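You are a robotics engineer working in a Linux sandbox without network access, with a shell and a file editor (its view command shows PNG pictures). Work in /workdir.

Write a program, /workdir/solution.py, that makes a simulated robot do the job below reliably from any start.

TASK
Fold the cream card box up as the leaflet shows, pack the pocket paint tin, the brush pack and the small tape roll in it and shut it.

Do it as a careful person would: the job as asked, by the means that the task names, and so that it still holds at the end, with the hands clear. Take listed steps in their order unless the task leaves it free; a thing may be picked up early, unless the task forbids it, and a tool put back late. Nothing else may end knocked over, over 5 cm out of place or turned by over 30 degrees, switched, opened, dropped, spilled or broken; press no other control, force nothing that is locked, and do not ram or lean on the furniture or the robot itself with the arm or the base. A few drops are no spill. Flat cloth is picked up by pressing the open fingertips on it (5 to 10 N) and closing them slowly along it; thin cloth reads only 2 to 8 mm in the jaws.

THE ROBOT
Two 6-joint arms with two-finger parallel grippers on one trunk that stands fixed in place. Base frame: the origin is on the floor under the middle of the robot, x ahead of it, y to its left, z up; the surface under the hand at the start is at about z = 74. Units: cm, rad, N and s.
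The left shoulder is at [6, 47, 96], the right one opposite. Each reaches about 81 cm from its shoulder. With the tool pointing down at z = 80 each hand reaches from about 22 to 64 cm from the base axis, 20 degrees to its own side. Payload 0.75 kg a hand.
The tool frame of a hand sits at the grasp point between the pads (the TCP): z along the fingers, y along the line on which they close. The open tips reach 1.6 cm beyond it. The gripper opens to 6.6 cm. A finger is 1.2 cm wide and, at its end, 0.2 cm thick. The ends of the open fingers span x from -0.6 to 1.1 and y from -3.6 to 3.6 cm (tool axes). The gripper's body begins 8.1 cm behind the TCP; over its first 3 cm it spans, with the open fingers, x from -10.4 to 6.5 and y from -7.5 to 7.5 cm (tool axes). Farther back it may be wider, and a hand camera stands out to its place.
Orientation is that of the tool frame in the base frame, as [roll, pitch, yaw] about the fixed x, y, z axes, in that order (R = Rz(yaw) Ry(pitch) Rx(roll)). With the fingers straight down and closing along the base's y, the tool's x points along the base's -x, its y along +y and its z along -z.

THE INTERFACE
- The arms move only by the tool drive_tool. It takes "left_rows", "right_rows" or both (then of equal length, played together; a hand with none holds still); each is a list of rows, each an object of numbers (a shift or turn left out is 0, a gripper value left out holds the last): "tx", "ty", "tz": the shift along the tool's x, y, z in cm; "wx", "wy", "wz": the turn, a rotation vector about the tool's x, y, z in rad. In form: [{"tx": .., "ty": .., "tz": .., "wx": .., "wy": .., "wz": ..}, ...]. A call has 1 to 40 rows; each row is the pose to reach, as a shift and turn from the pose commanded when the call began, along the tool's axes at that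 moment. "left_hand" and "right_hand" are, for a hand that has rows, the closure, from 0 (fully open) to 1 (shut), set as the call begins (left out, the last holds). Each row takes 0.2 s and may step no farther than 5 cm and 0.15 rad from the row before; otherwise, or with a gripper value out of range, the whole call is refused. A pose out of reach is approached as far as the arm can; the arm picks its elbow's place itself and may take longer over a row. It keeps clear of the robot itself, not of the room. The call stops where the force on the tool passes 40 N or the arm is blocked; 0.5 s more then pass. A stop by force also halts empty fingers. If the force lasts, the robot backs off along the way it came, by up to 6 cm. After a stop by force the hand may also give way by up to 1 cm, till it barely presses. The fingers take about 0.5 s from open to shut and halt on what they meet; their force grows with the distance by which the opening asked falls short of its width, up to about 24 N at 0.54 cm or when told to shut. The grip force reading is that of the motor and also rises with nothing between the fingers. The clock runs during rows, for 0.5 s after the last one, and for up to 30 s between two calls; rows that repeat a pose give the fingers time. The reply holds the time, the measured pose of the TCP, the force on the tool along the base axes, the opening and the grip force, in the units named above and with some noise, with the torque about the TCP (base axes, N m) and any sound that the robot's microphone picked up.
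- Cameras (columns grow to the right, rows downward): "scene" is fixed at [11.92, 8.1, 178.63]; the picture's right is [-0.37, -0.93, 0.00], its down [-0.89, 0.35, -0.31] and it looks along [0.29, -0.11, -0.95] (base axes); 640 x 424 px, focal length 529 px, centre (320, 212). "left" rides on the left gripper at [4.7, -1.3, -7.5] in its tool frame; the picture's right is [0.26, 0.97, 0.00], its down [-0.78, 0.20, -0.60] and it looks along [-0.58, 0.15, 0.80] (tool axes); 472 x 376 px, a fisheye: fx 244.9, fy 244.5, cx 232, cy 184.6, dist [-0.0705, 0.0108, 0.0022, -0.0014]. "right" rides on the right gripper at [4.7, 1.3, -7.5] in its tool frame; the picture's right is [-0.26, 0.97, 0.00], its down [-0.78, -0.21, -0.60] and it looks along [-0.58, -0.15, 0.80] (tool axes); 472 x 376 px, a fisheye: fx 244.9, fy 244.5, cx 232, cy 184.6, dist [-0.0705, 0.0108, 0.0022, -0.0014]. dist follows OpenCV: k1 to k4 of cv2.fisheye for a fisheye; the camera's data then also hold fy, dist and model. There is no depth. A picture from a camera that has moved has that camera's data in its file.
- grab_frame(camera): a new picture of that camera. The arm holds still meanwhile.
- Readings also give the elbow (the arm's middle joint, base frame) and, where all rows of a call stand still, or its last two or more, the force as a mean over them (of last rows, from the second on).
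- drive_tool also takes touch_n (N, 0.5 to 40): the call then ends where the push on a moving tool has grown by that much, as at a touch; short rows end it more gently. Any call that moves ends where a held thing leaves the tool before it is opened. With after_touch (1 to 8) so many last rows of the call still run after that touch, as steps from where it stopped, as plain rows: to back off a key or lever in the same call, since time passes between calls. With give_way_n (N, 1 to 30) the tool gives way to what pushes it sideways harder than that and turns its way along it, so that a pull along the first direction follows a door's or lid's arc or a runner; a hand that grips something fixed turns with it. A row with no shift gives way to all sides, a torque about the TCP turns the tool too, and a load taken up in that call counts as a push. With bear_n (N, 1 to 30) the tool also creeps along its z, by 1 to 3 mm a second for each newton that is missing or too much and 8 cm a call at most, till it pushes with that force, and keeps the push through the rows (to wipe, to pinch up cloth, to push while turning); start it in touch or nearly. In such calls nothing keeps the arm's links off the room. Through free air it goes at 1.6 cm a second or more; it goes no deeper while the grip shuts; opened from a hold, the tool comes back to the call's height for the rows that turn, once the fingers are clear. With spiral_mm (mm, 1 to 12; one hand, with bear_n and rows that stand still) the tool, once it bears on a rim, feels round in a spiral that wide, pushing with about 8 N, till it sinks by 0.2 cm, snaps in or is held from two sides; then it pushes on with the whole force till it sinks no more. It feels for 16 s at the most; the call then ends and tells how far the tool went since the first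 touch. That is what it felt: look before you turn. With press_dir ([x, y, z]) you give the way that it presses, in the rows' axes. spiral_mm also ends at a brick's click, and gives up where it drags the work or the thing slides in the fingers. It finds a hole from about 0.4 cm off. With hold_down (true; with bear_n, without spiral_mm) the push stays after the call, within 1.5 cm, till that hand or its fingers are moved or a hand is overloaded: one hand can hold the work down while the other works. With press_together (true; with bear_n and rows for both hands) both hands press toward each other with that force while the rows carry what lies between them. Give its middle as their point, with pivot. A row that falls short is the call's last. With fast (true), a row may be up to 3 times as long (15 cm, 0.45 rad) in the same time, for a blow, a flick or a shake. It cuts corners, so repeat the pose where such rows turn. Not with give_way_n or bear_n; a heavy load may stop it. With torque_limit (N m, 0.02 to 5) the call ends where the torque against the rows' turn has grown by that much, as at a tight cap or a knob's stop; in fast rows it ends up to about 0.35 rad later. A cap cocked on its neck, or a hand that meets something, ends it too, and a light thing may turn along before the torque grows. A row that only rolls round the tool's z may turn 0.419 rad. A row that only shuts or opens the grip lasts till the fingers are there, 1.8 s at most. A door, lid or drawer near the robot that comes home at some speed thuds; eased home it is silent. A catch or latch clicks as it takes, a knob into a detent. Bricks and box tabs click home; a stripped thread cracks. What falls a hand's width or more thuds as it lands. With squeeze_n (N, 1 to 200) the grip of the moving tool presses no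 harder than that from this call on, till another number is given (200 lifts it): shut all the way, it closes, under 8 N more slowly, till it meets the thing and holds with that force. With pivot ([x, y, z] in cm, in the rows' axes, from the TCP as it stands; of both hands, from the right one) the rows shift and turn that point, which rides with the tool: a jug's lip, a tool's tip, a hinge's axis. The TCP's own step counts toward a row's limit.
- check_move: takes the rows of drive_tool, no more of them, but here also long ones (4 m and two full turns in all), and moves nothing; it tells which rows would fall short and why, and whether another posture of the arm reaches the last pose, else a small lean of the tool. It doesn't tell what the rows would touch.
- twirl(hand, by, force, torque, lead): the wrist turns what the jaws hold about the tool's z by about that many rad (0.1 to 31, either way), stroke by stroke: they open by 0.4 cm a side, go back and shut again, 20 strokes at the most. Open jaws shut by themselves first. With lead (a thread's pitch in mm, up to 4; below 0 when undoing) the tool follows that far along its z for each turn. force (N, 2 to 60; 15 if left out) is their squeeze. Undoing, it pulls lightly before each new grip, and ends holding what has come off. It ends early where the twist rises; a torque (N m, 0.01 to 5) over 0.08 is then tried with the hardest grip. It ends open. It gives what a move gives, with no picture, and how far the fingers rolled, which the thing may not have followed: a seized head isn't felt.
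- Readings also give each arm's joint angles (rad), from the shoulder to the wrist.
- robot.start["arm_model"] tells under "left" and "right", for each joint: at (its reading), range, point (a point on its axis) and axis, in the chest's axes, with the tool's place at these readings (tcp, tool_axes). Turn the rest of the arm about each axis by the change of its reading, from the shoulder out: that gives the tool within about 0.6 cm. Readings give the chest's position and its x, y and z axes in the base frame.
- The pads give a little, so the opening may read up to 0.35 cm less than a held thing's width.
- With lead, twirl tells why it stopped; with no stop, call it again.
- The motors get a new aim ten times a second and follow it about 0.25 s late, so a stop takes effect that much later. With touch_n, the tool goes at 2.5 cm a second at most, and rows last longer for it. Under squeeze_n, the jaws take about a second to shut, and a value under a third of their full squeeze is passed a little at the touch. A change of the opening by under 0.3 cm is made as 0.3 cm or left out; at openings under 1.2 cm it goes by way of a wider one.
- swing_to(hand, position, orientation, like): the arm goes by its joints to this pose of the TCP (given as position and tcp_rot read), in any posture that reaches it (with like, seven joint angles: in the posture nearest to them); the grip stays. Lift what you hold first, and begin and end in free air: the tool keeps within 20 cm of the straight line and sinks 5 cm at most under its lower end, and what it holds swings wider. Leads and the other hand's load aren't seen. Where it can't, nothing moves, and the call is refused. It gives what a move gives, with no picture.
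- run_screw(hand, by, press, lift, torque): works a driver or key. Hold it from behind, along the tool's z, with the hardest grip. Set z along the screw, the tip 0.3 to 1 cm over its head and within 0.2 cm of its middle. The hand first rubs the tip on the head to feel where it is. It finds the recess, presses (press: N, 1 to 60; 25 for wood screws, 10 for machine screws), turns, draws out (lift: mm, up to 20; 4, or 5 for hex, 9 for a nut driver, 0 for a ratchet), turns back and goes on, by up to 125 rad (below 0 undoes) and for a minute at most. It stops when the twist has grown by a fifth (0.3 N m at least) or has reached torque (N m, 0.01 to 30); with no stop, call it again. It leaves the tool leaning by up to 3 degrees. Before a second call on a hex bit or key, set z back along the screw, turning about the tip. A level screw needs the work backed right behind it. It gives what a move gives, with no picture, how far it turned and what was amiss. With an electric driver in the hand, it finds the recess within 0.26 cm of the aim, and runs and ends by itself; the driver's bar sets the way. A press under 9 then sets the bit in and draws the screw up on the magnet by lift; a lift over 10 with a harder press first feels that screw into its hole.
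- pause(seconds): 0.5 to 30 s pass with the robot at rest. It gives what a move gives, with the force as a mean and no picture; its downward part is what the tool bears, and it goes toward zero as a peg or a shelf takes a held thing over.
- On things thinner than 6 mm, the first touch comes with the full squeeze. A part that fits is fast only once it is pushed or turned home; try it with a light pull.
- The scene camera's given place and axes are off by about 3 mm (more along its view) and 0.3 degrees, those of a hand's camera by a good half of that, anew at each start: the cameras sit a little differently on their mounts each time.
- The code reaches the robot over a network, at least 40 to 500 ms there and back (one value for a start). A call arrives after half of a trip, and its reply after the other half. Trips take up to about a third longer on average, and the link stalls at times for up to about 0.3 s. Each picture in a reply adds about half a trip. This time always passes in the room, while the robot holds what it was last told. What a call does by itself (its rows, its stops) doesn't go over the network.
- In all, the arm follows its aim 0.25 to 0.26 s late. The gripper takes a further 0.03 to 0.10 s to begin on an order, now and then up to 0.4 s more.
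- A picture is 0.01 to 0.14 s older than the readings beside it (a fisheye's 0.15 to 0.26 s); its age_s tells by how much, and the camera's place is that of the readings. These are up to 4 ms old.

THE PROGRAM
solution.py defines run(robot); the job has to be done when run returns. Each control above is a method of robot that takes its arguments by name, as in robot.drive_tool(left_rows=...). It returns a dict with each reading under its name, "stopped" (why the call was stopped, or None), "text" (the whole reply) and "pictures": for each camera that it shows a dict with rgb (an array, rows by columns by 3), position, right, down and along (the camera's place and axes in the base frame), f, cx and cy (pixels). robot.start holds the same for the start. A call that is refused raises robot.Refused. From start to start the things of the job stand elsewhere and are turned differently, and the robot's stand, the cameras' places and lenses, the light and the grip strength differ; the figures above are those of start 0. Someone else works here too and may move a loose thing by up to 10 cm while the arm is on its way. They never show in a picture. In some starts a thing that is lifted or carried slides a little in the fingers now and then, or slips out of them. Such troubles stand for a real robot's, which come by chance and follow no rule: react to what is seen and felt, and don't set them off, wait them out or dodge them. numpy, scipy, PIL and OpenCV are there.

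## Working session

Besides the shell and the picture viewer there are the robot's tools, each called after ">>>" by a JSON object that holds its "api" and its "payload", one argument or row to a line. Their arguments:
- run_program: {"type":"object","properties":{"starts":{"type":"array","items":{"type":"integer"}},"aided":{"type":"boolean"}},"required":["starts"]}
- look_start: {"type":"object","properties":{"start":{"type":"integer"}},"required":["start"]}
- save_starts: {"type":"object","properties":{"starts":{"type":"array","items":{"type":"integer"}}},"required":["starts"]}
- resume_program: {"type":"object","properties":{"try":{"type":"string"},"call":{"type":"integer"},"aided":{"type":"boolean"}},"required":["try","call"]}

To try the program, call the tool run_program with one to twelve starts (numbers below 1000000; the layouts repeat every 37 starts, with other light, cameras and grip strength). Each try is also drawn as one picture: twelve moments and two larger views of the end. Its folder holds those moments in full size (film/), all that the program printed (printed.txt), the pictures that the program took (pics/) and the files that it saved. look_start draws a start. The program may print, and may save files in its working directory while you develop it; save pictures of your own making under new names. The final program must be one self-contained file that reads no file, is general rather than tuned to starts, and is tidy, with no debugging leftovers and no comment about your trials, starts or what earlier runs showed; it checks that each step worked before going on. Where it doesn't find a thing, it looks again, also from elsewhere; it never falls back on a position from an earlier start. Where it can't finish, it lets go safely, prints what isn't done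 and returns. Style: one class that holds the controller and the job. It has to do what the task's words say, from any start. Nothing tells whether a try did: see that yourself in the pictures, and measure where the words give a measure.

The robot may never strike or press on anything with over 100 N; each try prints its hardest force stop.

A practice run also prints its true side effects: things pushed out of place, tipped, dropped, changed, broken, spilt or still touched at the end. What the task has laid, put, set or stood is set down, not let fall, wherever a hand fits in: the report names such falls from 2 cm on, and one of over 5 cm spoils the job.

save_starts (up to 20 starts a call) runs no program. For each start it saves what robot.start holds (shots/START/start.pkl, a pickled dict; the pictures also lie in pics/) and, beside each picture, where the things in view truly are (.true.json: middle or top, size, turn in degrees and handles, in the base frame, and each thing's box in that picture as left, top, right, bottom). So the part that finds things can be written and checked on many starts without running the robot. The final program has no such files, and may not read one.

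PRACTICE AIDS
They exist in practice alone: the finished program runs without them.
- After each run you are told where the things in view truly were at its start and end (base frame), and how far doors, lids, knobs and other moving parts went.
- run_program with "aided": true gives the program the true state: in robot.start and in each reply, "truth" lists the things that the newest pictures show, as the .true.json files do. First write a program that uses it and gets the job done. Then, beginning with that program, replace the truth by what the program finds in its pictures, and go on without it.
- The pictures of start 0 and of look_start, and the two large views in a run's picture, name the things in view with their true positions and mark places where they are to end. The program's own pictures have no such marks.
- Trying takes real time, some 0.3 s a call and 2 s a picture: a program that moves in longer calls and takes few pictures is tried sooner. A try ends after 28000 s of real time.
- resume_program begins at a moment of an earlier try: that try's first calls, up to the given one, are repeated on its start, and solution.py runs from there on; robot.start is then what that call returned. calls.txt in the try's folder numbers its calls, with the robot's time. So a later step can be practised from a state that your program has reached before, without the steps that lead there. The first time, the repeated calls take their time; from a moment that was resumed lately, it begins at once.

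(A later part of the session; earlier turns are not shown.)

```bash
cd /workdir/dev; wc job.py dv.py; cat job.py
```

```text
  791  6857 48275 job.py
   60   276  3814 dv.py
  851  7133 52089 total
import itertools
import numpy as np, cv2
from scipy.ndimage import map_coordinates
from scipy.spatial.transform import Rotation

HANDS = ('left', 'right')
def vec(*a): return np.array(a, float)
U, V, W = np.eye(3)
def unit(a): return a / (np.linalg.norm(a) + 1e-12)
def turn(axis, deg):
    x, y, z = axis; k = np.array([[0, -z, y], [z, 0, -x], [-y, x, 0]]); t = np.radians(deg)
    return np.eye(3) + np.sin(t) * k + (1 - np.cos(t)) * k @ k
def log_rot(R): return Rotation.from_matrix(R).as_rotvec()
def exp_rot(w): return Rotation.from_rotvec(w).as_matrix()
def upright(y): return np.column_stack([np.cross(y, -W), y, -W])
def lean(toward, deg): return turn(np.cross(W, toward), deg)
def heading(deg): return turn(W, deg) @ U
def sind(a): return np.sin(np.radians(a))
def cosd(a): return np.cos(np.radians(a))

TIP = vec(.25, 0, 1.6)
CORNERS = np.array([[.93, -3.37, 1.5], [.93, 3.37, 1.5]])
PLAY = vec(2.2, 20.5, 7, 3.5, 5, 5) * 1e-3
STIFFNESS = vec(150, 200, 218, 45, 48, 20)
# balls (x, y, z, radius) in tool axes
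FINGER = np.array([[.3, .3, .8, .55], [.3, .7, -.6, .9], [.4, 1.2, -2.4, 1.4], [.5, 1.7, -4.8, 2.0], [.5, 2.1, -7.6, 2.3]])
BODY = np.array([[x, y, -10.5, 2.3] for x in (-1.2, 1.2) for y in (-5.4, -1.8, 1.8, 5.4)] + [[5, 1, -8, 1.7], [5, -1, -8, 1.7], [-4.5, 0, -12.5, 2.4],
                [-8, 0, -11.3, 3.1], [0, 0, -15, 3.6], [0, 0, -20, 4.]])

def mirrored(half): return half + [(-u, v) for u, v in half[::-1]]
def make_panels():
    """name: (parent, point on the hinge, outward direction, outline), all in the flat blank"""
    p = {'base': (None, None, None, mirrored([(8.65, -8.15), (8.65, 8.15)])),
         'front': ('base', (0, -8.15), -V, mirrored([(8.75, -13.06), (8.75, -8.15)])),
         'rim': ('front', (0, -13.06), -V, mirrored([(8.4, -13.76), (8.4, -13.06)])),
         'inner': ('rim', (0, -13.76), -V, mirrored([(3, -18.4), (3.2, -18.7), (6.2, -18.7), (6.4, -18.4), (8.15, -18.4), (8.3, -13.76)])),
         'back': ('base', (0, 8.15), V, mirrored([(8.75, 8.15), (8.75, 13.06)])),
         'lid': ('back', (0, 13.06), V, mirrored([(8.3, 13.06), (8.3, 28.4)])),
         'flap': ('lid', (0, 28.4), V, mirrored([(7.8, 28.4), (6.65, 32.58)]))}
    for name, s in (('near', -1), ('far', 1)):
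        def side(points): return [(s * u, v) for u, v in points][::s]
        p[name] = ('base', (s * 8.65, 0), s * U, side([(8.65, -7.82), (13.6, -7.82), (13.6, 7.82), (8.65, 7.82)]))
        p[name + ' front ear'] = (name, (s * 11, -7.82), -V, side([(8.9, -13.8), (12.4, -13.8), (13.45, -11.8), (13.45, -7.82), (8.9, -7.82)]))
        p[name + ' back ear'] = (name, (s * 11, 7.82), V, side([(8.9, 7.82), (13.45, 7.82), (13.45, 11.5), (12.4, 13.5), (8.9, 13.5)]))
        p[name + ' wing'] = ('lid', (s * 8.2, 21), s * U, side([(8.3, 13.85), (9.3, 14.2), (10.3, 15.05), (11.3, 16.4), (12.33, 18.35), (12.33, 26.3), (8.3, 27.8)]))
    return p
PANELS = make_panels()
HINGES = list(PANELS)[1:]
def lineage(name): return [name] + lineage(PANELS[name][0]) if PANELS[name][0] else []
CARRIES = np.array([[n in lineage(m) for n in HINGES] for m in PANELS])

def make_edges():
    """Points along the panels' outlines: panel number, point, tangent, outward normal, and whether the card is cut there."""
    rows = []
    for i, name in enumerate(PANELS):
        outline = np.array(PANELS[name][3]); others = [np.float32(PANELS[n][3]) for n in PANELS if n != name]
        for a, b in zip(outline, np.roll(outline, -1, 0)):
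            t = unit(b - a); n = t[::-1] * [1, -1]
            if cv2.pointPolygonTest(np.float32(outline), tuple((a + b) / 2 + n * .05), False) > 0: n = -n
            for s in np.arange(.4, np.linalg.norm(b - a) - .3, .5):
                p = a + t * s
                rows.append([i, *p, .15, *t, 0, *n, 0, all(cv2.pointPolygonTest(o, tuple(p + n * .02), False) < 0 for o in others)])
    rows = np.array(rows)
    return rows[:, 0].astype(int), rows[:, 1:4], rows[:, 4:7], rows[:, 7:10], rows[:, 10] > 0
EDGES = make_edges()

def hull_planes(outline):
    hull = cv2.convexHull(np.float32(outline))[:, 0]; t = np.roll(hull, -1, 0) - hull
    n = t[:, ::-1] * [1, -1] / np.linalg.norm(t, axis=1)[:, None]
    return n, (n * hull).sum(1)
HULLS = [hull_planes(p[3]) for p in PANELS.values()]

# what the estimate holds: joint offsets, cameras' seats, the joints' slack in one picture, the box's place, its hinges
JOINTS = {'left': slice(0, 6), 'right': slice(6, 12)}
SEAT = {'left': slice(12, 18), 'right': slice(18, 24), 'scene': slice(24, 30)}
SLACK, PLACE, FOLDS = slice(30, 36), slice(36, 39), slice(39, 39 + len(HINGES))

class Failed(Exception): pass

class Packer:
    def __init__(self, robot):
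        self.robot = robot
        self.last = dict(robot.start)
        self.arm = {}
        for h in HANDS:
            m = robot.start['arm_model'][h]
            used = [i for i, r in enumerate(m['range']) if r[1] > r[0]]
            axes = np.array(m['axis'])[used]
            chest = np.array(robot.start['chest position'])
            self.arm[h] = dict(used=used, at=np.array(m['at'])[used], range=np.array(m['range'])[used],
                               point=np.array(m['point'])[used] + chest, axis=axes / np.linalg.norm(axes, axis=1)[:, None],
                               tcp=np.array(m['tcp']) + chest, R=Rotation.from_matrix(np.array(m['tool_axes']).T).as_matrix())
        self.x = np.zeros(FOLDS.stop)
        self.P = np.diag(np.r_[[.02, .02, .02, .04, .04, .04] * 2, [.15, .15, .25, .004, .004, .004] * 2, .3, .3, .6, [.006] * 3, np.zeros(9 + len(HINGES))] ** 2)
        self.mount = {}
        for h in HANDS:
            (p, R), (eye, axes) = self.read(h), self.given(robot.start['pictures'][h])
            self.mount[h] = R.T @ (eye - p), R.T @ axes
        self.aim = {h: (self.read(h)[0], upright(V)) for h in HANDS}
        self.bias, self.trims = {h: np.zeros(6) for h in HANDS}, {h: 0 for h in HANDS}
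        self.goal = {h: self.tip(h) for h in HANDS}
        self.way = {h: np.zeros(6) for h in HANDS}
        self.push = {h: np.zeros(3) for h in HANDS}
        self.table = 74.
        self.blocks = []

    # ---- arm model
    def fk(self, h, q):
        a = self.arm[h]; R = np.eye(3); t = np.zeros(3); points = []; axes = []
        for point, axis, dq in zip(a['point'], a['axis'], q - a['at']):
            points.append(R @ point + t); axes.append(R @ axis)
            step = turn(axis, np.degrees(dq)); t = t + R @ (point - step @ point); R = R @ step
        p = R @ a['tcp'] + t
        return p, R @ a['R'], np.vstack([np.cross(axes, p - np.array(points)).T, np.array(axes).T])

    def posture(self, h, p, R):
        """Joint angles for a TCP pose in closed form, and the reach that is left (cm)."""
        a = self.arm[h]; shoulder, elbow, wrist = a['point'][[1, 2, 4]]
        upper, fore = np.linalg.norm(elbow - shoulder), np.linalg.norm(wrist - elbow)
        def angles(w, R):
            d = w - shoulder; r = min(np.linalg.norm(d), upper + fore - .3)
            waist = np.arctan2(d[1], d[0]); out = heading(np.degrees(waist)); across = np.cross(W, out)
            rise = np.arctan2(d[2], np.hypot(d[0], d[1])) + np.arccos(np.clip((upper**2 + r * r - fore**2) / (2 * upper * r), -1, 1))
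            bend = np.arccos(np.clip((r * r - upper**2 - fore**2) / (2 * upper * fore), -1, 1))
            f = out * np.cos(rise - bend) + W * np.sin(rise - bend); pitch = unit(np.cross(f, R[:, 2]))
            return (vec(waist, -rise, bend, np.arctan2(np.cross(across, pitch) @ f, across @ pitch), np.arccos(np.clip(f @ R[:, 2], -1, 1)),
                        np.arctan2(np.cross(pitch, R[:, 1]) @ R[:, 2], pitch @ R[:, 1])), np.array([W, across, across, f, pitch, R[:, 2]]))
        w = p + R @ a['R'].T @ (wrist - a['tcp'])
        home, axes = angles(wrist, a['R'])
        return a['at'] + (angles(w, R)[0] - home) * np.sign((axes * a['axis']).sum(1)), upper + fore - np.linalg.norm(w - shoulder)

    def ik(self, h, p, R):
        q, spare = self.posture(h, p, R)
        for _ in range(2 if spare > .5 else 0):
            p1, R1, J = self.fk(h, q)
            q = q + np.linalg.solve(J.T @ J + 1e-4 * np.eye(6), J.T @ np.r_[p - p1, log_rot(R @ R1.T)])
        return q

    def read(self, h):
        return np.array(self.last[h + '_position']), Rotation.from_euler('xyz', self.last[h + '_tcp_rot']).as_matrix()

    def joints(self, h): return self.ik(h, *self.read(h)) + self.x[JOINTS[h]]

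    def tip(self, h):
        p, R, _ = self.fk(h, self.joints(h))
        return p + R @ TIP, R

    def gap(self, h): return self.last[h + '_finger_gap']

    # ---- motion
    def call(self, name, **args):
        reply = getattr(self.robot, name)(**args)
        self.last.update(reply)
        return reply

    @staticmethod
    def between(a, b, n):
        w = log_rot(a[1].T @ b[1])
        return [(a[0] + (b[0] - a[0]) * i / n, a[1] @ exp_rot(w * i / n)) for i in range(1, n + 1)]

    @staticmethod
    def steps(a, b, shift, angle):
        return int(max(np.linalg.norm(b[0] - a[0]) / shift, np.linalg.norm(log_rot(a[1].T @ b[1])) / angle) - 1e-6) + 1

    def lead(self, h, q, way, force):
        """How far the joints' aim has to lie ahead of q for friction, weight and the force that the hand is to exert."""
        J = self.fk(h, q)[2]; stretch = np.hypot(*J[:2, 0]) / 10 - 5.2
        return way * (PLAY + vec(0, .002, 0, 0, 0, 0) * stretch) + self.bias[h] - vec(0, .005, 0, 0, 0, 0) * stretch + J[:3].T @ force / 100 / STIFFNESS

    def trim(self, h):
        """Learn the joints' standing error from a slow move that ended in free air."""
        q = self.joints(h); self.trims[h] += 1
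        error = self.ik(h, *self.aim[h]) + self.x[JOINTS[h]] - q - self.lead(h, q, self.way[h], np.zeros(3))
        self.note('trim', h, np.round(error * 1e3), np.round(self.bias[h] * 1e3))
        self.bias[h] += np.clip(error / min(self.trims[h], 4), -.03 / self.trims[h] - .002, .03 / self.trims[h] + .002)

    def move(self, h, poses, step=3., swing=.12, push=None, rows=1, grip=None, ease=0, **options):
        """Lead the fingertips through poses, allowing for the joints' play and for the push wanted at the end."""
        path = [self.goal[h]]
        for pose in poses:
            if pose is not poses[-1] and self.steps(path[-1], pose, .05, .003) == 1: continue
            path += self.between(path[-1], pose, max(rows, self.steps(path[-1], pose, step, swing)))
        for _ in range(ease): path.insert(-1, self.between(path[-2], path[-1], 2)[0])
        qs = [self.joints(h)] + [self.ik(h, p - R @ TIP, R) for p, R in path[1:]]
        force = np.zeros(3) if push is None else push
        way, mark, aims = self.way[h].copy(), qs[0].copy(), [self.aim[h]]
        for i, q in enumerate(qs):
            ahead = qs[min(i + 1, len(qs) - 1)]
            moved = np.abs(ahead - mark) > vec(1, 1, 1.5, 3, 3, 5) * 1e-3
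            way[moved] = np.sign(ahead - mark)[moved]; mark[moved] = ahead[moved]
            f = self.push[h] + (force - self.push[h]) * i / (len(qs) - 1)
            aim = self.fk(h, q - self.x[JOINTS[h]] + self.lead(h, q, way, f))[:2]
            aims += self.between(aims[-1], aim, self.steps(aims[-1], aim, 4.8, .145))
        self.way[h], self.push[h], self.goal[h] = way, force, path[-1]
        if grip is not None: options[h + '_hand'] = float(np.clip(1 - grip / 6.6, 0, 1))
        for i in range(1, len(aims), 40):
            p0, R0 = self.aim[h]
            table = [dict(zip(('tx', 'ty', 'tz', 'wx', 'wy', 'wz'), map(float, np.r_[R0.T @ (p - p0), log_rot(R0.T @ R)]))) for p, R in aims[i:i + 40]]
            self.aim[h] = aims[i:i + 40][-1]
            if self.call('drive_tool', **{h + '_rows': table}, **options)['stopped']:
                for k in HANDS: self.aim[k], self.goal[k], self.way[k], self.push[k] = self.read(k), self.tip(k), np.zeros(6), np.zeros(3)
                return False
        return True

    def go(self, h, p, R=None, **options):
        return self.move(h, [(p, self.goal[h][1] if R is None else R)], **options)

    def shift(self, h, d, **options): return self.go(h, self.goal[h][0] + d, **options)

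    def grip(self, h, gap, rows=4, **options):
        push = self.push[h] if self.push[h].any() else None
        return self.shift(h, 0, grip=gap, rows=rows, push=push, **options)

    def travel(self, h, p, R, height=9., **options):
        """Back out along the fingers to a height over the table, swing across clear of the other hand, and go in along the fingers."""
        p0, R0 = self.goal[h]
        routes = []
        for extra, aside, early in itertools.product((0, 6, 12), (0, 9, 18), (1, .4, 2.5)):
            a, b = (self.reachable(h, x + r[:, 2] * max(self.table + height + extra - x[2], 0) / min(r[2, 2], -.6), r) for x, r in ((p0, R0), (p, R)))
            routes.append((extra + aside * .8 + 2 * (early != 1), lambda a=a, b=b, aside=aside, early=early: self.route(h, a, R0, b, R, aside, early), None))
        other = self.hand_balls(HANDS[h == 'left'])
        score, poses, _ = self.ranked(h, routes, max(self.gap(h), options.get('grip', 0)), enough=1., avoid=other, panels=self.standing())[0]
        if score > 12: self.note('travel', h, round(score))
        return self.move(h, poses + [(p, R)], step=4., swing=.14, ease=3, **options)

    def route(self, h, a, Ra, b, Rb, aside, early):
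        qa, qb = self.ik(h, a - Ra @ TIP, Ra), self.ik(h, b - Rb @ TIP, Rb)
        n = int(max((np.linalg.norm(b - a) + 2 * aside) / 4, np.abs(qb - qa).max() / .2)) + 1
        poses = [(a, Ra)]
        for t in np.arange(1, n) / n:
            R = self.fk(h, qa + (qb - qa) * t**early)[1]
            poses.append((self.reachable(h, a + (b - a) * t + self.toward(h, b) * aside * np.sin(np.pi * t), R), R))
        return poses + [(b, Rb)]

    def park(self, h, **options):
        """Out of the other hand's way, on the hand's own side."""
        s = 1 if h == 'left' else -1
        p = vec(32, np.clip(self.O[1] + s * 27, -40, 42), self.table + 16)
        if np.linalg.norm(p - self.goal[h][0]) < 3: return
        self.travel(h, p, lean(s * V, 10) @ upright(heading(90 - s * 45)), **options)

    def reachable(self, h, p, R):
        short = 2.3 - self.posture(h, p - R @ TIP, R)[1]
        return p + max(short, 0) * unit((self.arm[h]['point'][1] - p + 21 * R[:, 2]) * vec(1, 1, 0))

    # ---- room
    def balls(self, p, R, gap):
        b = np.vstack([FINGER + [0, gap / 2, 0, 0], (FINGER + [0, gap / 2, 0, 0]) * [1, -1, 1, 1], BODY])
        return np.column_stack([p + (b[:, :3] - TIP) @ R.T, b[:, 3]])

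    def arm_balls(self, h):
        p, R = self.goal[h]; shoulder = self.arm[h]['point'][1]; wrist, elbow = p - 21 * R[:, 2], np.array(self.last[h + '_elbow'])
        return np.column_stack([np.vstack([np.linspace(wrist, elbow, 9), np.linspace(elbow, shoulder, 7)]), np.full(16, 5.)])

    def hand_balls(self, h): return self.balls(*self.goal[h], self.gap(h))

    def margin(self, h, poses, gap, avoid=None, panels=()):
< truncated lines 262-559 >
        seen = np.array([np.ravel([self.finger_corner(v, c) for c in pixels(np.zeros(6))]) for v in views])
        if (np.isfinite(seen).sum(0) < 2).any(): return
        seat, J = self.x[SEAT[h]], np.zeros((4, len(self.x)))
        J[:, SEAT[h]] = np.column_stack([(pixels(seat + d) - pixels(seat)).ravel() * 1e4 for d in np.eye(6) * 1e-4])
        self.P = self.correct(self.x.copy(), J, np.nanmedian(seen, 0) - pixels(seat).ravel(), np.full(4, 1.5))

    def calibrate(self, h):
        """Look at the flat blank from several postures, which tells how far the arm's joints are off their readings."""
        views, agreed = [self.view(h, self.robot.start['pictures'][h])], 0
        for u, v, w, roll, tilt, way in ((0, 0, 15, 0, 0, 0), (-7, 8, 10, -80, 20, 80), (-7, -9, 9, 0, 25, 0), (7, -6, 9, 90, 25, -50), (7, 9, 8, 0, 30, 40),
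                                         (0, 6, 7, -80, 5, 0), (-6, 0, 8, 100, 20, -90), (0, 16, 12, 45, 10, 0), (-5, -5, 13, -45, 20, 40), (3, 0, 12, 0, 25, 0)):
            p = self.at(u, v, w); home = self.toward(h, p)
            wanted = lean(turn(W, way) @ home, tilt) @ upright(turn(W, roll - 90) @ home)
            options = [(np.degrees(np.linalg.norm(log_rot(wanted.T @ R))) + d * 3, [(p + home * d, R), (p + home * d - 1.2 * W, R)], None)
                       for _, R in self.attitudes(h, p) for d in (0, 5, 10, 15)]
            self.travel(h, *self.ranked(h, options, 6.6, avoid=self.hand_balls(HANDS[h == 'left']))[0][1][0], grip=6.6)
            self.settle(h, -1.2 * W); self.wait(.5)
            views.append(self.view(h)); agreed += self.observe(views[-1], 7)
            if agreed == 7: break
        self.seat_camera(h, views)
        self.goal[h] = self.tip(h)
        self.park(h)
        return agreed >= 4

    # ---- folding
    def hinge(self, name, along):
        """A point on a flat-lying panel's hinge, and the panel's outward direction, in the base frame."""
        _, (u, v), out, _ = PANELS[name]
        return self.at(*(vec(u, along, .15) if out[0] else vec(along, v, .15))), self.B @ out

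    @staticmethod
    def pad(p, R, out, gap, finger=1):
        """The pose that puts the end of the outer (1) or inner (-1) finger at p."""
        return p - R[:, 1] * np.sign(R[:, 1] @ out) * finger * gap / 2, R

    def pad_now(self, h, out, finger=1):
        p, R = self.tip(h)
        return p + R[:, 1] * np.sign(R[:, 1] @ out) * finger * self.gap(h) / 2

    @staticmethod
    def arc(pivot, out, radius, deg, off=0.):
        return pivot + (radius * cosd(deg) + off * sind(deg)) * out + (radius * sind(deg) - off * cosd(deg)) * W

    def pry(self, h, name, along, width, R, force=14):
        """Press a fingertip against the flat panel's edge, so that it drags the edge up along its arc."""
        pivot, out = self.hinge(name, along)
        edge = pivot + out * width; edge[2] = self.table
        self.travel(h, *self.pad(edge + out * .8 + W * 1.5, R, out, 6.6), grip=6.6, squeeze_n=200)
        self.go(h, *self.pad(edge + out * .7 + W * (.5 * abs(R[2, 0]) + .1), R, out, 6.6), step=.4, push=-6 * W)
        edge[2] = self.pad_now(h, out)[2]
        self.go(h, *self.pad(edge + out * .1, R, out, 6.6), step=.3, push=-6 * W - 6 * out)
        self.shift(h, 0, push=-force * out - 3 * W, rows=5)
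        pivot = self.pad_now(h, out) - out * width
        self.goal[h] = self.tip(h)[0], R
        for marks, push in (((4, 10, 16, 21), force), ((27, 33), force - 3), ((40, 48), force - 7)):
            self.move(h, [self.pad(self.arc(pivot, out, width, a), R, out, 6.6) for a in marks], step=.3, push=-push * out)
            self.wait(2.5)
        self.move(h, [self.pad(pivot + out * a + W * z, R, out, 6.6) for a, z in ((width, 3), (width + 1, 3))], step=.8)

    def pry_options(self, name, width, alongs, sweep, hands=HANDS, aside=4.):
        """The ways to pry a panel up at one place on its edge and then, nearer the hand's own side, lead the pad through sweep."""
        work = {h: [] for h in hands}
        for h, along, sideways, flip in itertools.product(hands, alongs, (0, 10, 20, 30, 38, -10, -20, -30), (1, -1)):
            pivot, out = self.hinge(name, along)
            side = np.cross(W, out); side *= np.sign(side @ self.toward(h, pivot))
            R = lean(out, 7) @ lean(side, sideways) @ upright(out * flip)
            then = np.clip(along + aside * np.sign(side @ (self.hinge(name, along + 1)[0] - pivot)), min(alongs), max(alongs))
            poses = [(*self.pad(pivot + out * a + W * z, R, out, 6.6), 6.6) for a, z in ((width + .8, 0), (width * .6, width * .7))]
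            poses += [(*self.pad(self.hinge(name, then)[0] + out * a + W * z, R, out, 3.3), 3.3) for a, z in [(width + .8, .4)] + sweep]
            work[h].append((abs(sideways - 10) * .7 + abs(along - np.mean(alongs)) * .5, poses, (along, then, R, sideways)))
        return work

    def scoop(self, h, pivot, out, width, R):
        """Get behind a panel that has been pried up, and carry its edge along on the pad."""
        self.move(h, [self.pad(pivot + out * (width + 1) + W * z, R, out, 3.3) for z in (4.5, .7)], step=1.5, grip=3.3)
        self.move(h, [self.pad(self.arc(pivot, out, width, a) - out * .2 - W * z, R, out, 3.3) for a, z in ((20, 1.1), (35, 1.4), (50, 1.5), (65, 1.5))], step=.6, push=-2 * out)

    def start_fold(self, name, width, alongs, sweep, holds, **options):
        h, (along, then, R, *info), other, hold = self.team(self.pry_options(name, width, alongs, sweep, **options), 6.6, lambda tag: holds(tag[0]))
        self.note(name, along, then, info)
        self.park(h); self.hold(other, *hold)
        for force in (14, 14, 17, 17):
            self.look(h)
            if self.angle[name] + (self.angle['rim'] if name == 'inner' else 0) > 12: break
            self.pry(h, name, along, width, R, force)
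        self.look(h)
        pivot, out = self.hinge(name, then)
        self.scoop(h, pivot, out, width, R)
        return h, other, pivot, out, R

    def fold(self, name, width, to, alongs, holds):
        """Raise a flat panel and bend it far enough over for it to stay standing."""
        r = width - 1.1
        h, other, pivot, out, R = self.start_fold(name, width, alongs, [(0, r), (r * cosd(to), r * sind(to))], holds)
        def reach(r, a, off=0): return self.pad(self.arc(pivot, out, r, a, off), R, out, 3.3)
        self.move(h, [reach(r, a, .2) for a in np.linspace(85, to, 5)], step=.8, push=-3 * W)
        self.wait(4)
        self.move(h, [reach(r + .2, a, .4) for a in np.linspace(to - 20, 62, 4)], step=1.5)
        self.park(h); self.let_go(other)

    def wall_point(self, u, front, roll, r):
        """A point on the inner wall's outer face when the front wall stands at front and the inner wall is rolled over by roll."""
        M, t = self.placed('inner', dict(self.angle, front=front, rim=roll * .15, inner=roll * .85))
        return self.at(*(M @ vec(u, -13.76 - r, -.1) + t))

    def raise_front(self):
        sweep = [(0, 1.5), (-4, 5.5), (-8.5, 6)]
        h, other, _, out, R = self.start_fold('inner', 4.64, (-2, 0, 2), sweep, lambda u: [(c, u, v) for c, v in ((0, 4), (2, 2), (2, 6), (4, 10.5))], hands=('right',), aside=0)
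        u = (self.B.T @ (self.goal[h][0] - self.O))[0]
        def lead(*marks, **options): self.move(h, [self.pad(self.wall_point(u, *a), R, out, 3.3) for a in marks], **options)
        lead((15, 62, 3.2), (30, 60, 3), (45, 60, 2.8), (60, 60, 2.6), (75, 65, 2.6), (90, 70, 2.6), step=.8)
        lead((90, 90, 2.6), (90, 115, 2.8), step=.8)
        self.wait(4); self.view(h)
        lead((88, 70, 3), (60, 60, 3), (40, 55, 3), step=1.5)
        self.shift(h, 3 * W + out * 2)
        return h, other, u, R

    def roll_in(self, h, u, R, tilt=38, low=2., down=12):
        out = -self.B[:, 1]
        options = [(abs(side), [(self.at(u, -8 - deg / 8, 3), lean(out, deg) @ R) for deg in (tilt, -6)], R) for flip in (1, -1) for side in (0, 10, 20, 30)
                   for R in [lean(-self.B[:, 0], side) @ upright(out * flip)]]
        cost, _, R = self.ranked(h, options, 4.5)[0]; self.note('roll', cost)
        leaning = lean(out, tilt) @ R
        def lead(*marks, **options): self.move(h, [self.pad(self.wall_point(u, *a), leaning, out, 4.5, -1) for a in marks], **options)
        self.look(h)
        start = self.wall_point(u, self.angle['front'], self.angle['rim'] + self.angle['inner'], 2.2) + out * 2
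        self.travel(h, *self.pad(start, leaning, out, 4.5, -1), grip=4.5)
        lead((60, 50, 2.2), (72, 65, 2.2), (80, 80, 2.2), (83, 100, 2.2), step=.8)
        self.view(h)
        def clamp(deg, gap=None):
            return self.pad(self.at(u, -8.35, low), lean(out, deg) @ R, out, gap or cosd(deg) + (5.2 - low) * sind(deg))
        self.move(h, [clamp(tilt, 4.5)], step=.6)
        self.view(h)
        self.move(h, [clamp(tilt)], rows=6, grip=0, squeeze_n=200)
        self.shift(h, 0, push=-down * W, rows=10)
        self.view(h)
        for deg in (28, 18, 9, 0, -6):
            self.move(h, [clamp(deg)], rows=4, push=-down * W)
        self.view(h)
        self.shift(h, 0, rows=3, grip=3)
        self.shift(h, 7 * W)

    def wait(self, seconds): self.call('pause', seconds=seconds)

    def fold_side(self, name):
        s = PANELS[name][2][0]
        self.fold(name, 4.95, 145, (-5.5, -3, 0, 3, 5.5), lambda v: [(c, -s * u, v) for c, u in ((0, 3), (1, 5), (0, 1), (1, -1))])

    def fold_ear(self, name, to=148):
        side, (_, v), out, _ = PANELS[name]
        s = PANELS[side][2][0]
        def touch(a, R):
            """The pose in which the shut fingers just touch the ear's outer face when it is turned by a."""
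            M, t = self.placed(name, dict(self.angle, **{side: max(self.angle[side], 82), name: a}))
            p, normal = self.at(*(M @ vec(s * 12.6, v + out[1] * np.interp(a, (20, 90, 120), (5.1, 3.6, 4.2)), 0) + t)), self.B @ M @ -W
            p = p + R[:, 2] * (p[2] - self.table - np.interp(a, (60, 110), (1.6, 2.4))) / -R[2, 2]
            finger = self.balls(p, R, 0)[[0, 1, 2, 5, 6, 7]]
            return p - normal * ((finger[:, :3] - self.at(*(M @ vec(s * 11, v, 0) + t))) @ normal - finger[:, 3] * .8).min(), R
        def sweep(R, angles): return [touch(a, R) for a in angles]
        corner = self.at(s * 9, v + 4 * out[1])
        first = self.angle[name] - 20
        work = {h: [(c, lambda R=R: sweep(R, np.linspace(first, to - 20, 4)), R) for c, R in self.attitudes(h, corner, (0, 12, 24, 32))] for h in HANDS}
        spots = [(0, u, w) for u in (-4, 0, 4) for w in (-4, 0, 4)] + [(5, 0, 10.5), (12, 0, 16)] + [(5, 0, -10.5), (12, -4 * s, -16)] * bool(self.angle['front'] < 5)
        h, R, other, hold = self.team(work, 0, lambda tag: spots, clear=[side])
        self.note(name, np.round(self.B.T @ R[:, 1:], 2).T.tolist())
        self.park(h); self.hold(other, *hold, force=15); self.look(h)
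        self.travel(h, *touch(first, R), grip=0)
        self.move(h, sweep(R, np.linspace(first, to, 10)[1:]), step=1)
        self.wait(4)
        self.move(h, sweep(R, np.linspace(to - 20, 65, 4)), step=1.5)
        self.park(h); self.let_go(other)

    def pinch_wall(self, h, u=0., squeeze=200):
        p = self.at(u, -7.8, 1.5)
        options = [(abs(side), [(p, lean(-self.B[:, 0], side) @ upright(self.B[:, 1] * flip))], None) for flip in (1, -1) for side in (0, 10, 20, 30)]
        (p, R), = self.ranked(h, options, 3)[0][1]
        self.travel(h, p - 6 * R[:, 2], R, grip=3.3)
        self.go(h, p, step=1.5, ease=2)
        self.grip(h, 0, rows=6, squeeze_n=squeeze)

    def fold_wing(self, name, to=158):
        s = PANELS[name][2][0]
        self.fold(name, 4.13, to, (20, 22.3, 24.5), lambda v: [(abs(w - v) * 2 + c, -s * u, w) for w in (15, 17.5, 20, 22, 24) for c, u in ((0, 3), (0, 5), (1, 0))])

    def fold_flap(self, to=172):
        self.fold('flap', 4.18, to, (-4, 0, 4), lambda u: [(c + abs(w - u) * .5, w, v) for c, v in ((0, 23), (2, 21), (5, 19)) for w in (-5, -2.5, 0, 2.5, 5)])

    def lid_point(self, back, lid, r, inside=0.):
        M, t = self.placed('lid', dict(self.angle, back=back, lid=lid))
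        return self.at(*(M @ vec(0, 13.06 + r, inside) + t))

    def best(self, h, options, gap, **room):
        cost, _, tag = self.ranked(h, options, gap, **room)[0]
        self.note('best', h, round(cost))
        return tag

    def squared(self, out, sideways=(0, 10, 20, 30)):
        """(cost, R) of the ways the jaws may close along out."""
        side = np.cross(W, out)
        return [(abs(deg), lean(side, deg) @ upright(out * flip)) for flip in (1, -1) for deg in sorted({*sideways, *(-d for d in sideways)})]

    def lift_lid(self, h):
        out, side = self.B[:, 1], -self.B[:, 0]
        def held(back, R): return self.lid_point(back, min(back / 4, 9), 7, 1.8) + side * 8.1, lean(out, 8 - back * .55) @ R
        R = self.best(h, [(0, [held(0, R), held(58, R)], R) for flip in (1, -1) for R in [lean(side, -3) @ upright(side * flip)]], 3)
        self.travel(h, held(0, R)[0] + 4 * W, held(0, R)[1], grip=3)
        self.go(h, *held(0, R), step=1.5, ease=2)
        self.grip(h, 0, rows=8, squeeze_n=9)
        self.move(h, [held(a, R) for a in np.linspace(0, 58, 7)[1:]], step=1.2, push=2 * W)
        self.wait(4)
        self.move(h, [held(a, R) for a in (44, 30)], step=1.5)
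        self.grip(h, 3, squeeze_n=200)
        self.shift(h, 6 * W)

    def shut(self, h='left', other='right'):
        out = self.B[:, 1]
        def behind(back, lid, r):
            slope = max(back + lid, 78)
            return self.lid_point(back, lid, 15.3) - (out * cosd(slope) + W * sind(slope)) * (15.3 - r) + out * .2
        rest = self.at(0, -6.9, 4.75)
        S = self.best(other, [(c, [(rest, lean(out, -40) @ R)], lean(out, -40) @ R) for c, R in self.squared(out)], 0)
        self.travel(other, rest + 2 * W, S, grip=0)
        self.go(other, rest + .5 * W, step=.6); self.go(other, rest, step=.3, push=-14 * W)
        self.lift_lid(h); self.look(h)
        R = self.best(h, [(c, [(p, lean(out, 42) @ R) for p in (self.at(0, 30, 1.5), behind(88, 12, 12), self.at(0, 4, 5))], lean(out, 42) @ R) for c, R in self.squared(out)], 0)
        self.travel(h, self.at(0, 30, 3), R, grip=0)
        def lead(*marks, **options): self.move(h, [(p + W * max(0, self.table + .6 - p[2]), R) for p in (behind(*m) for m in marks)], **options)
        for m in ((24, 0, 11), (36, 7, 11), (50, 10, 11), (64, 12, 11.5), (78, 12, 12.3), (88, 12, 8), (90, 20, 5), (90, 35, 4)): lead(m, step=1.2)
        self.wait(3)
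        for m in ((90, 45, 4), (90, 55, 4)): lead(m, step=.4, push=-3 * out - 3 * W)
        self.view('scene')
        self.let_go(other); self.shift(other, -4 * out + W)
        for m in ((90, 65, 4), (90, 75, 4), (90, 83, 4), (90, 90, 4)): lead(m, step=.3, push=-3 * out - 6 * W)
        self.shift(h, 0, push=-3 * out - 15 * W, rows=5); self.wait(4)
        self.view(other)
        self.shift(h, 3 * W, step=.5); self.wait(3)
```

```bash
cd /workdir/dev; cat dv.py; cat lg; cat show.py; cat ../solution.py
```

```text
"""development wrapper: truth, log, resume"""
import os,pickle,json,glob
from job import *
import job
np.set_printoptions(precision=2,suppress=True,linewidth=220)
NAMES={'left side':'near','right side':'far','front wall':'front','wall top':'rim','inner wall':'inner','back wall':'back','lid':'lid','lid flap':'flap',
 'left front ear':'near front ear','left back ear':'near back ear','right front ear':'far front ear','right back ear':'far back ear','left lid wing':'near wing','right lid wing':'far wing'}
SH={'near':'N','far':'F','front':'fr','rim':'rim','inner':'in','back':'bk','lid':'lid','flap':'flap','near front ear':'nf','near back ear':'nb','far front ear':'ff','far back ear':'fb','near wing':'nw','far wing':'fw'}
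class Dev(Packer):
    digits=None
    def __init__(s,robot,resume=None):
        s.f=open('log.txt','w'); os.makedirs('st',exist_ok=True); s.quiet=False
        if resume:
            d=glob.glob('/workdir/runs/%03d_*'%resume[0])[0]
            s.__dict__.update(pickle.load(open(f'{d}/st/{resume[1]}.pkl','rb'))); s.robot=robot; s.last.update(robot.start)
        else:
            s.n=0; s.true={}; s.shown={}; super().__init__(robot)
        s.tag=''; s.take()
    def note(s,*a): print('   ',*[x for x in a],file=s.f,flush=True)
    def take(s):
        for t in s.last.get('truth',[]):
            n=t['name'].replace('cream card box ',''); s.true[NAMES.get(n,n)]=t
    def box(s):
        b=s.true['cream card box']; s.x[PLACE]=*b['centre'][:2],np.radians(b['yaw'])
        for i,n in enumerate(HINGES):
            if n in s.true: s.x[FOLDS.start+i]=np.radians(s.true[n]['now'])
    def state(s):
        now={SH[n]:round(t['now'],s.digits) for n,t in s.true.items() if n in SH}
        b=s.true.get('cream card box')
        if b: now['B']=f"{b['centre'][0]},{b['centre'][1]},{b['centre'][2]-74.1:.1f}/{b['yaw']:.0f}/{b['tilt']}"
        out=' '.join(f'{k}={v}' for k,v in now.items() if s.shown.get(k,0)!=v); s.shown=now; return out
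    def save(s):
        pickle.dump({k:v for k,v in s.__dict__.items() if k not in('robot','f','last')}|{'last':{k:v for k,v in s.last.items() if k!='pictures'}},open(f'st/{s.n}.pkl','wb'))
    def call(s,name,**a):
        r=super().call(name,**a); s.n+=1; s.take()
        m=f'#{s.n} {s.tag}'; s.tag=''
        for h in HANDS:
            if h+'_rows' in a:
                p,R=s.tip(h); B=s.B; O=s.O; f=lambda x:','.join('%.1f'%y for y in x)
                m+=f" {h[0]} {f(B.T@(p-O))} e{f(B.T@(p-s.goal[h][0]))} F{','.join('%.0f'%y for y in B.T@r[h+'_force'])} g{s.gap(h):.1f}"
        if name=='grab_frame':
            c=r['pictures'][a['camera']]; m+=' pic '+a['camera']
            cv2.imwrite(f"p{s.n:03d}{a['camera'][0]}.png",c['rgb'][:,:,::-1] if a['camera']=='scene' else c['rgb'][::-1,::-1,::-1])
        extra=[l[:130] for l in r['text'].split('\n') if not l.startswith(('t:','stops so','left_','right_','chest','left joints','right joints','taken'))]
        st=s.state()
        if not s.quiet or st or extra: print(m,'|',st,*extra,file=s.f,flush=True)
        s.save(); return r
    def move(s,*a,**k):
        r=super().move(*a,**k); s.save(); return r
    def pic(s,cam): return s.call('grab_frame',camera=cam)['pictures'][cam]
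    def wait(s,t): s.tag='wait'; s.call('pause',seconds=t)
    def look(s,h): s.box()
    def view(s,name,picture=None):
        v=super().view(name,picture)
        if picture is None: pickle.dump(({k:x for k,x in v.items() if k not in('shade','warmth')},s.x,s.P,s.true),open(f'v{s.n:03d}{name[0]}.pkl','wb'))
        return v
    def begin(s):
        s.box(); s.quiet=True; s.park('left'); s.park('right'); s.view('scene'); s.doubt(PLACE,(.04,.04,.005))
        for h in HANDS: s.calibrate(h); s.note(np.degrees(s.x[JOINTS[h]]),s.x[SEAT[h]][:3],s.bias[h]*1e3)
        s.quiet=False; s.wait(.5)
#!/bin/bash
d=$(ls -d /workdir/runs/[0-9]* | tail -1); date; echo $d; sed 's/np.float64//g' $d/log.txt | grep -v '| B=[^ ]*$' | tail -n ${1:-150} | cut -c1-${2:-150}
import sys,glob,cv2,numpy as np
d=sorted(glob.glob('/workdir/runs/0*')+glob.glob('/workdir/runs/1*'))[-1]
a=sys.argv[1:]
if a and a[0].startswith('@'): d=glob.glob('/workdir/runs/'+a.pop(0)[1:]+'*')[0]
fs=sorted(glob.glob(d+'/p[0-9]*.png'))
if a: fs=[f for f in fs if any(f.split('/')[-1][1:-4].lstrip('0').rstrip('lrs')==x or f[-5]==x for x in a)]
ims=[]
for f in fs[:16]:
    im=cv2.imread(f)
    if f[-5]=='s': im=cv2.resize(im[60:310,130:444],(472,376),interpolation=cv2.INTER_CUBIC)
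    cv2.putText(im,f.split('/')[-1][1:-4],(3,20),0,.7,(0,255,255),2); ims.append(im)
n=min(len(ims),4 if len(ims)>6 else 3)
while len(ims)%n: ims.append(ims[0]*0)
cv2.imwrite('/workdir/dev/a.png',np.vstack([np.hstack(ims[i:i+n]) for i in range(0,len(ims),n)]))
import sys,time; sys.path.insert(0,'/workdir/dev')
from dv import *
def run(robot):
    c=Dev(robot,(37,375)); c.box()
    c.shut(); c.view('right'); c.view('scene')
```

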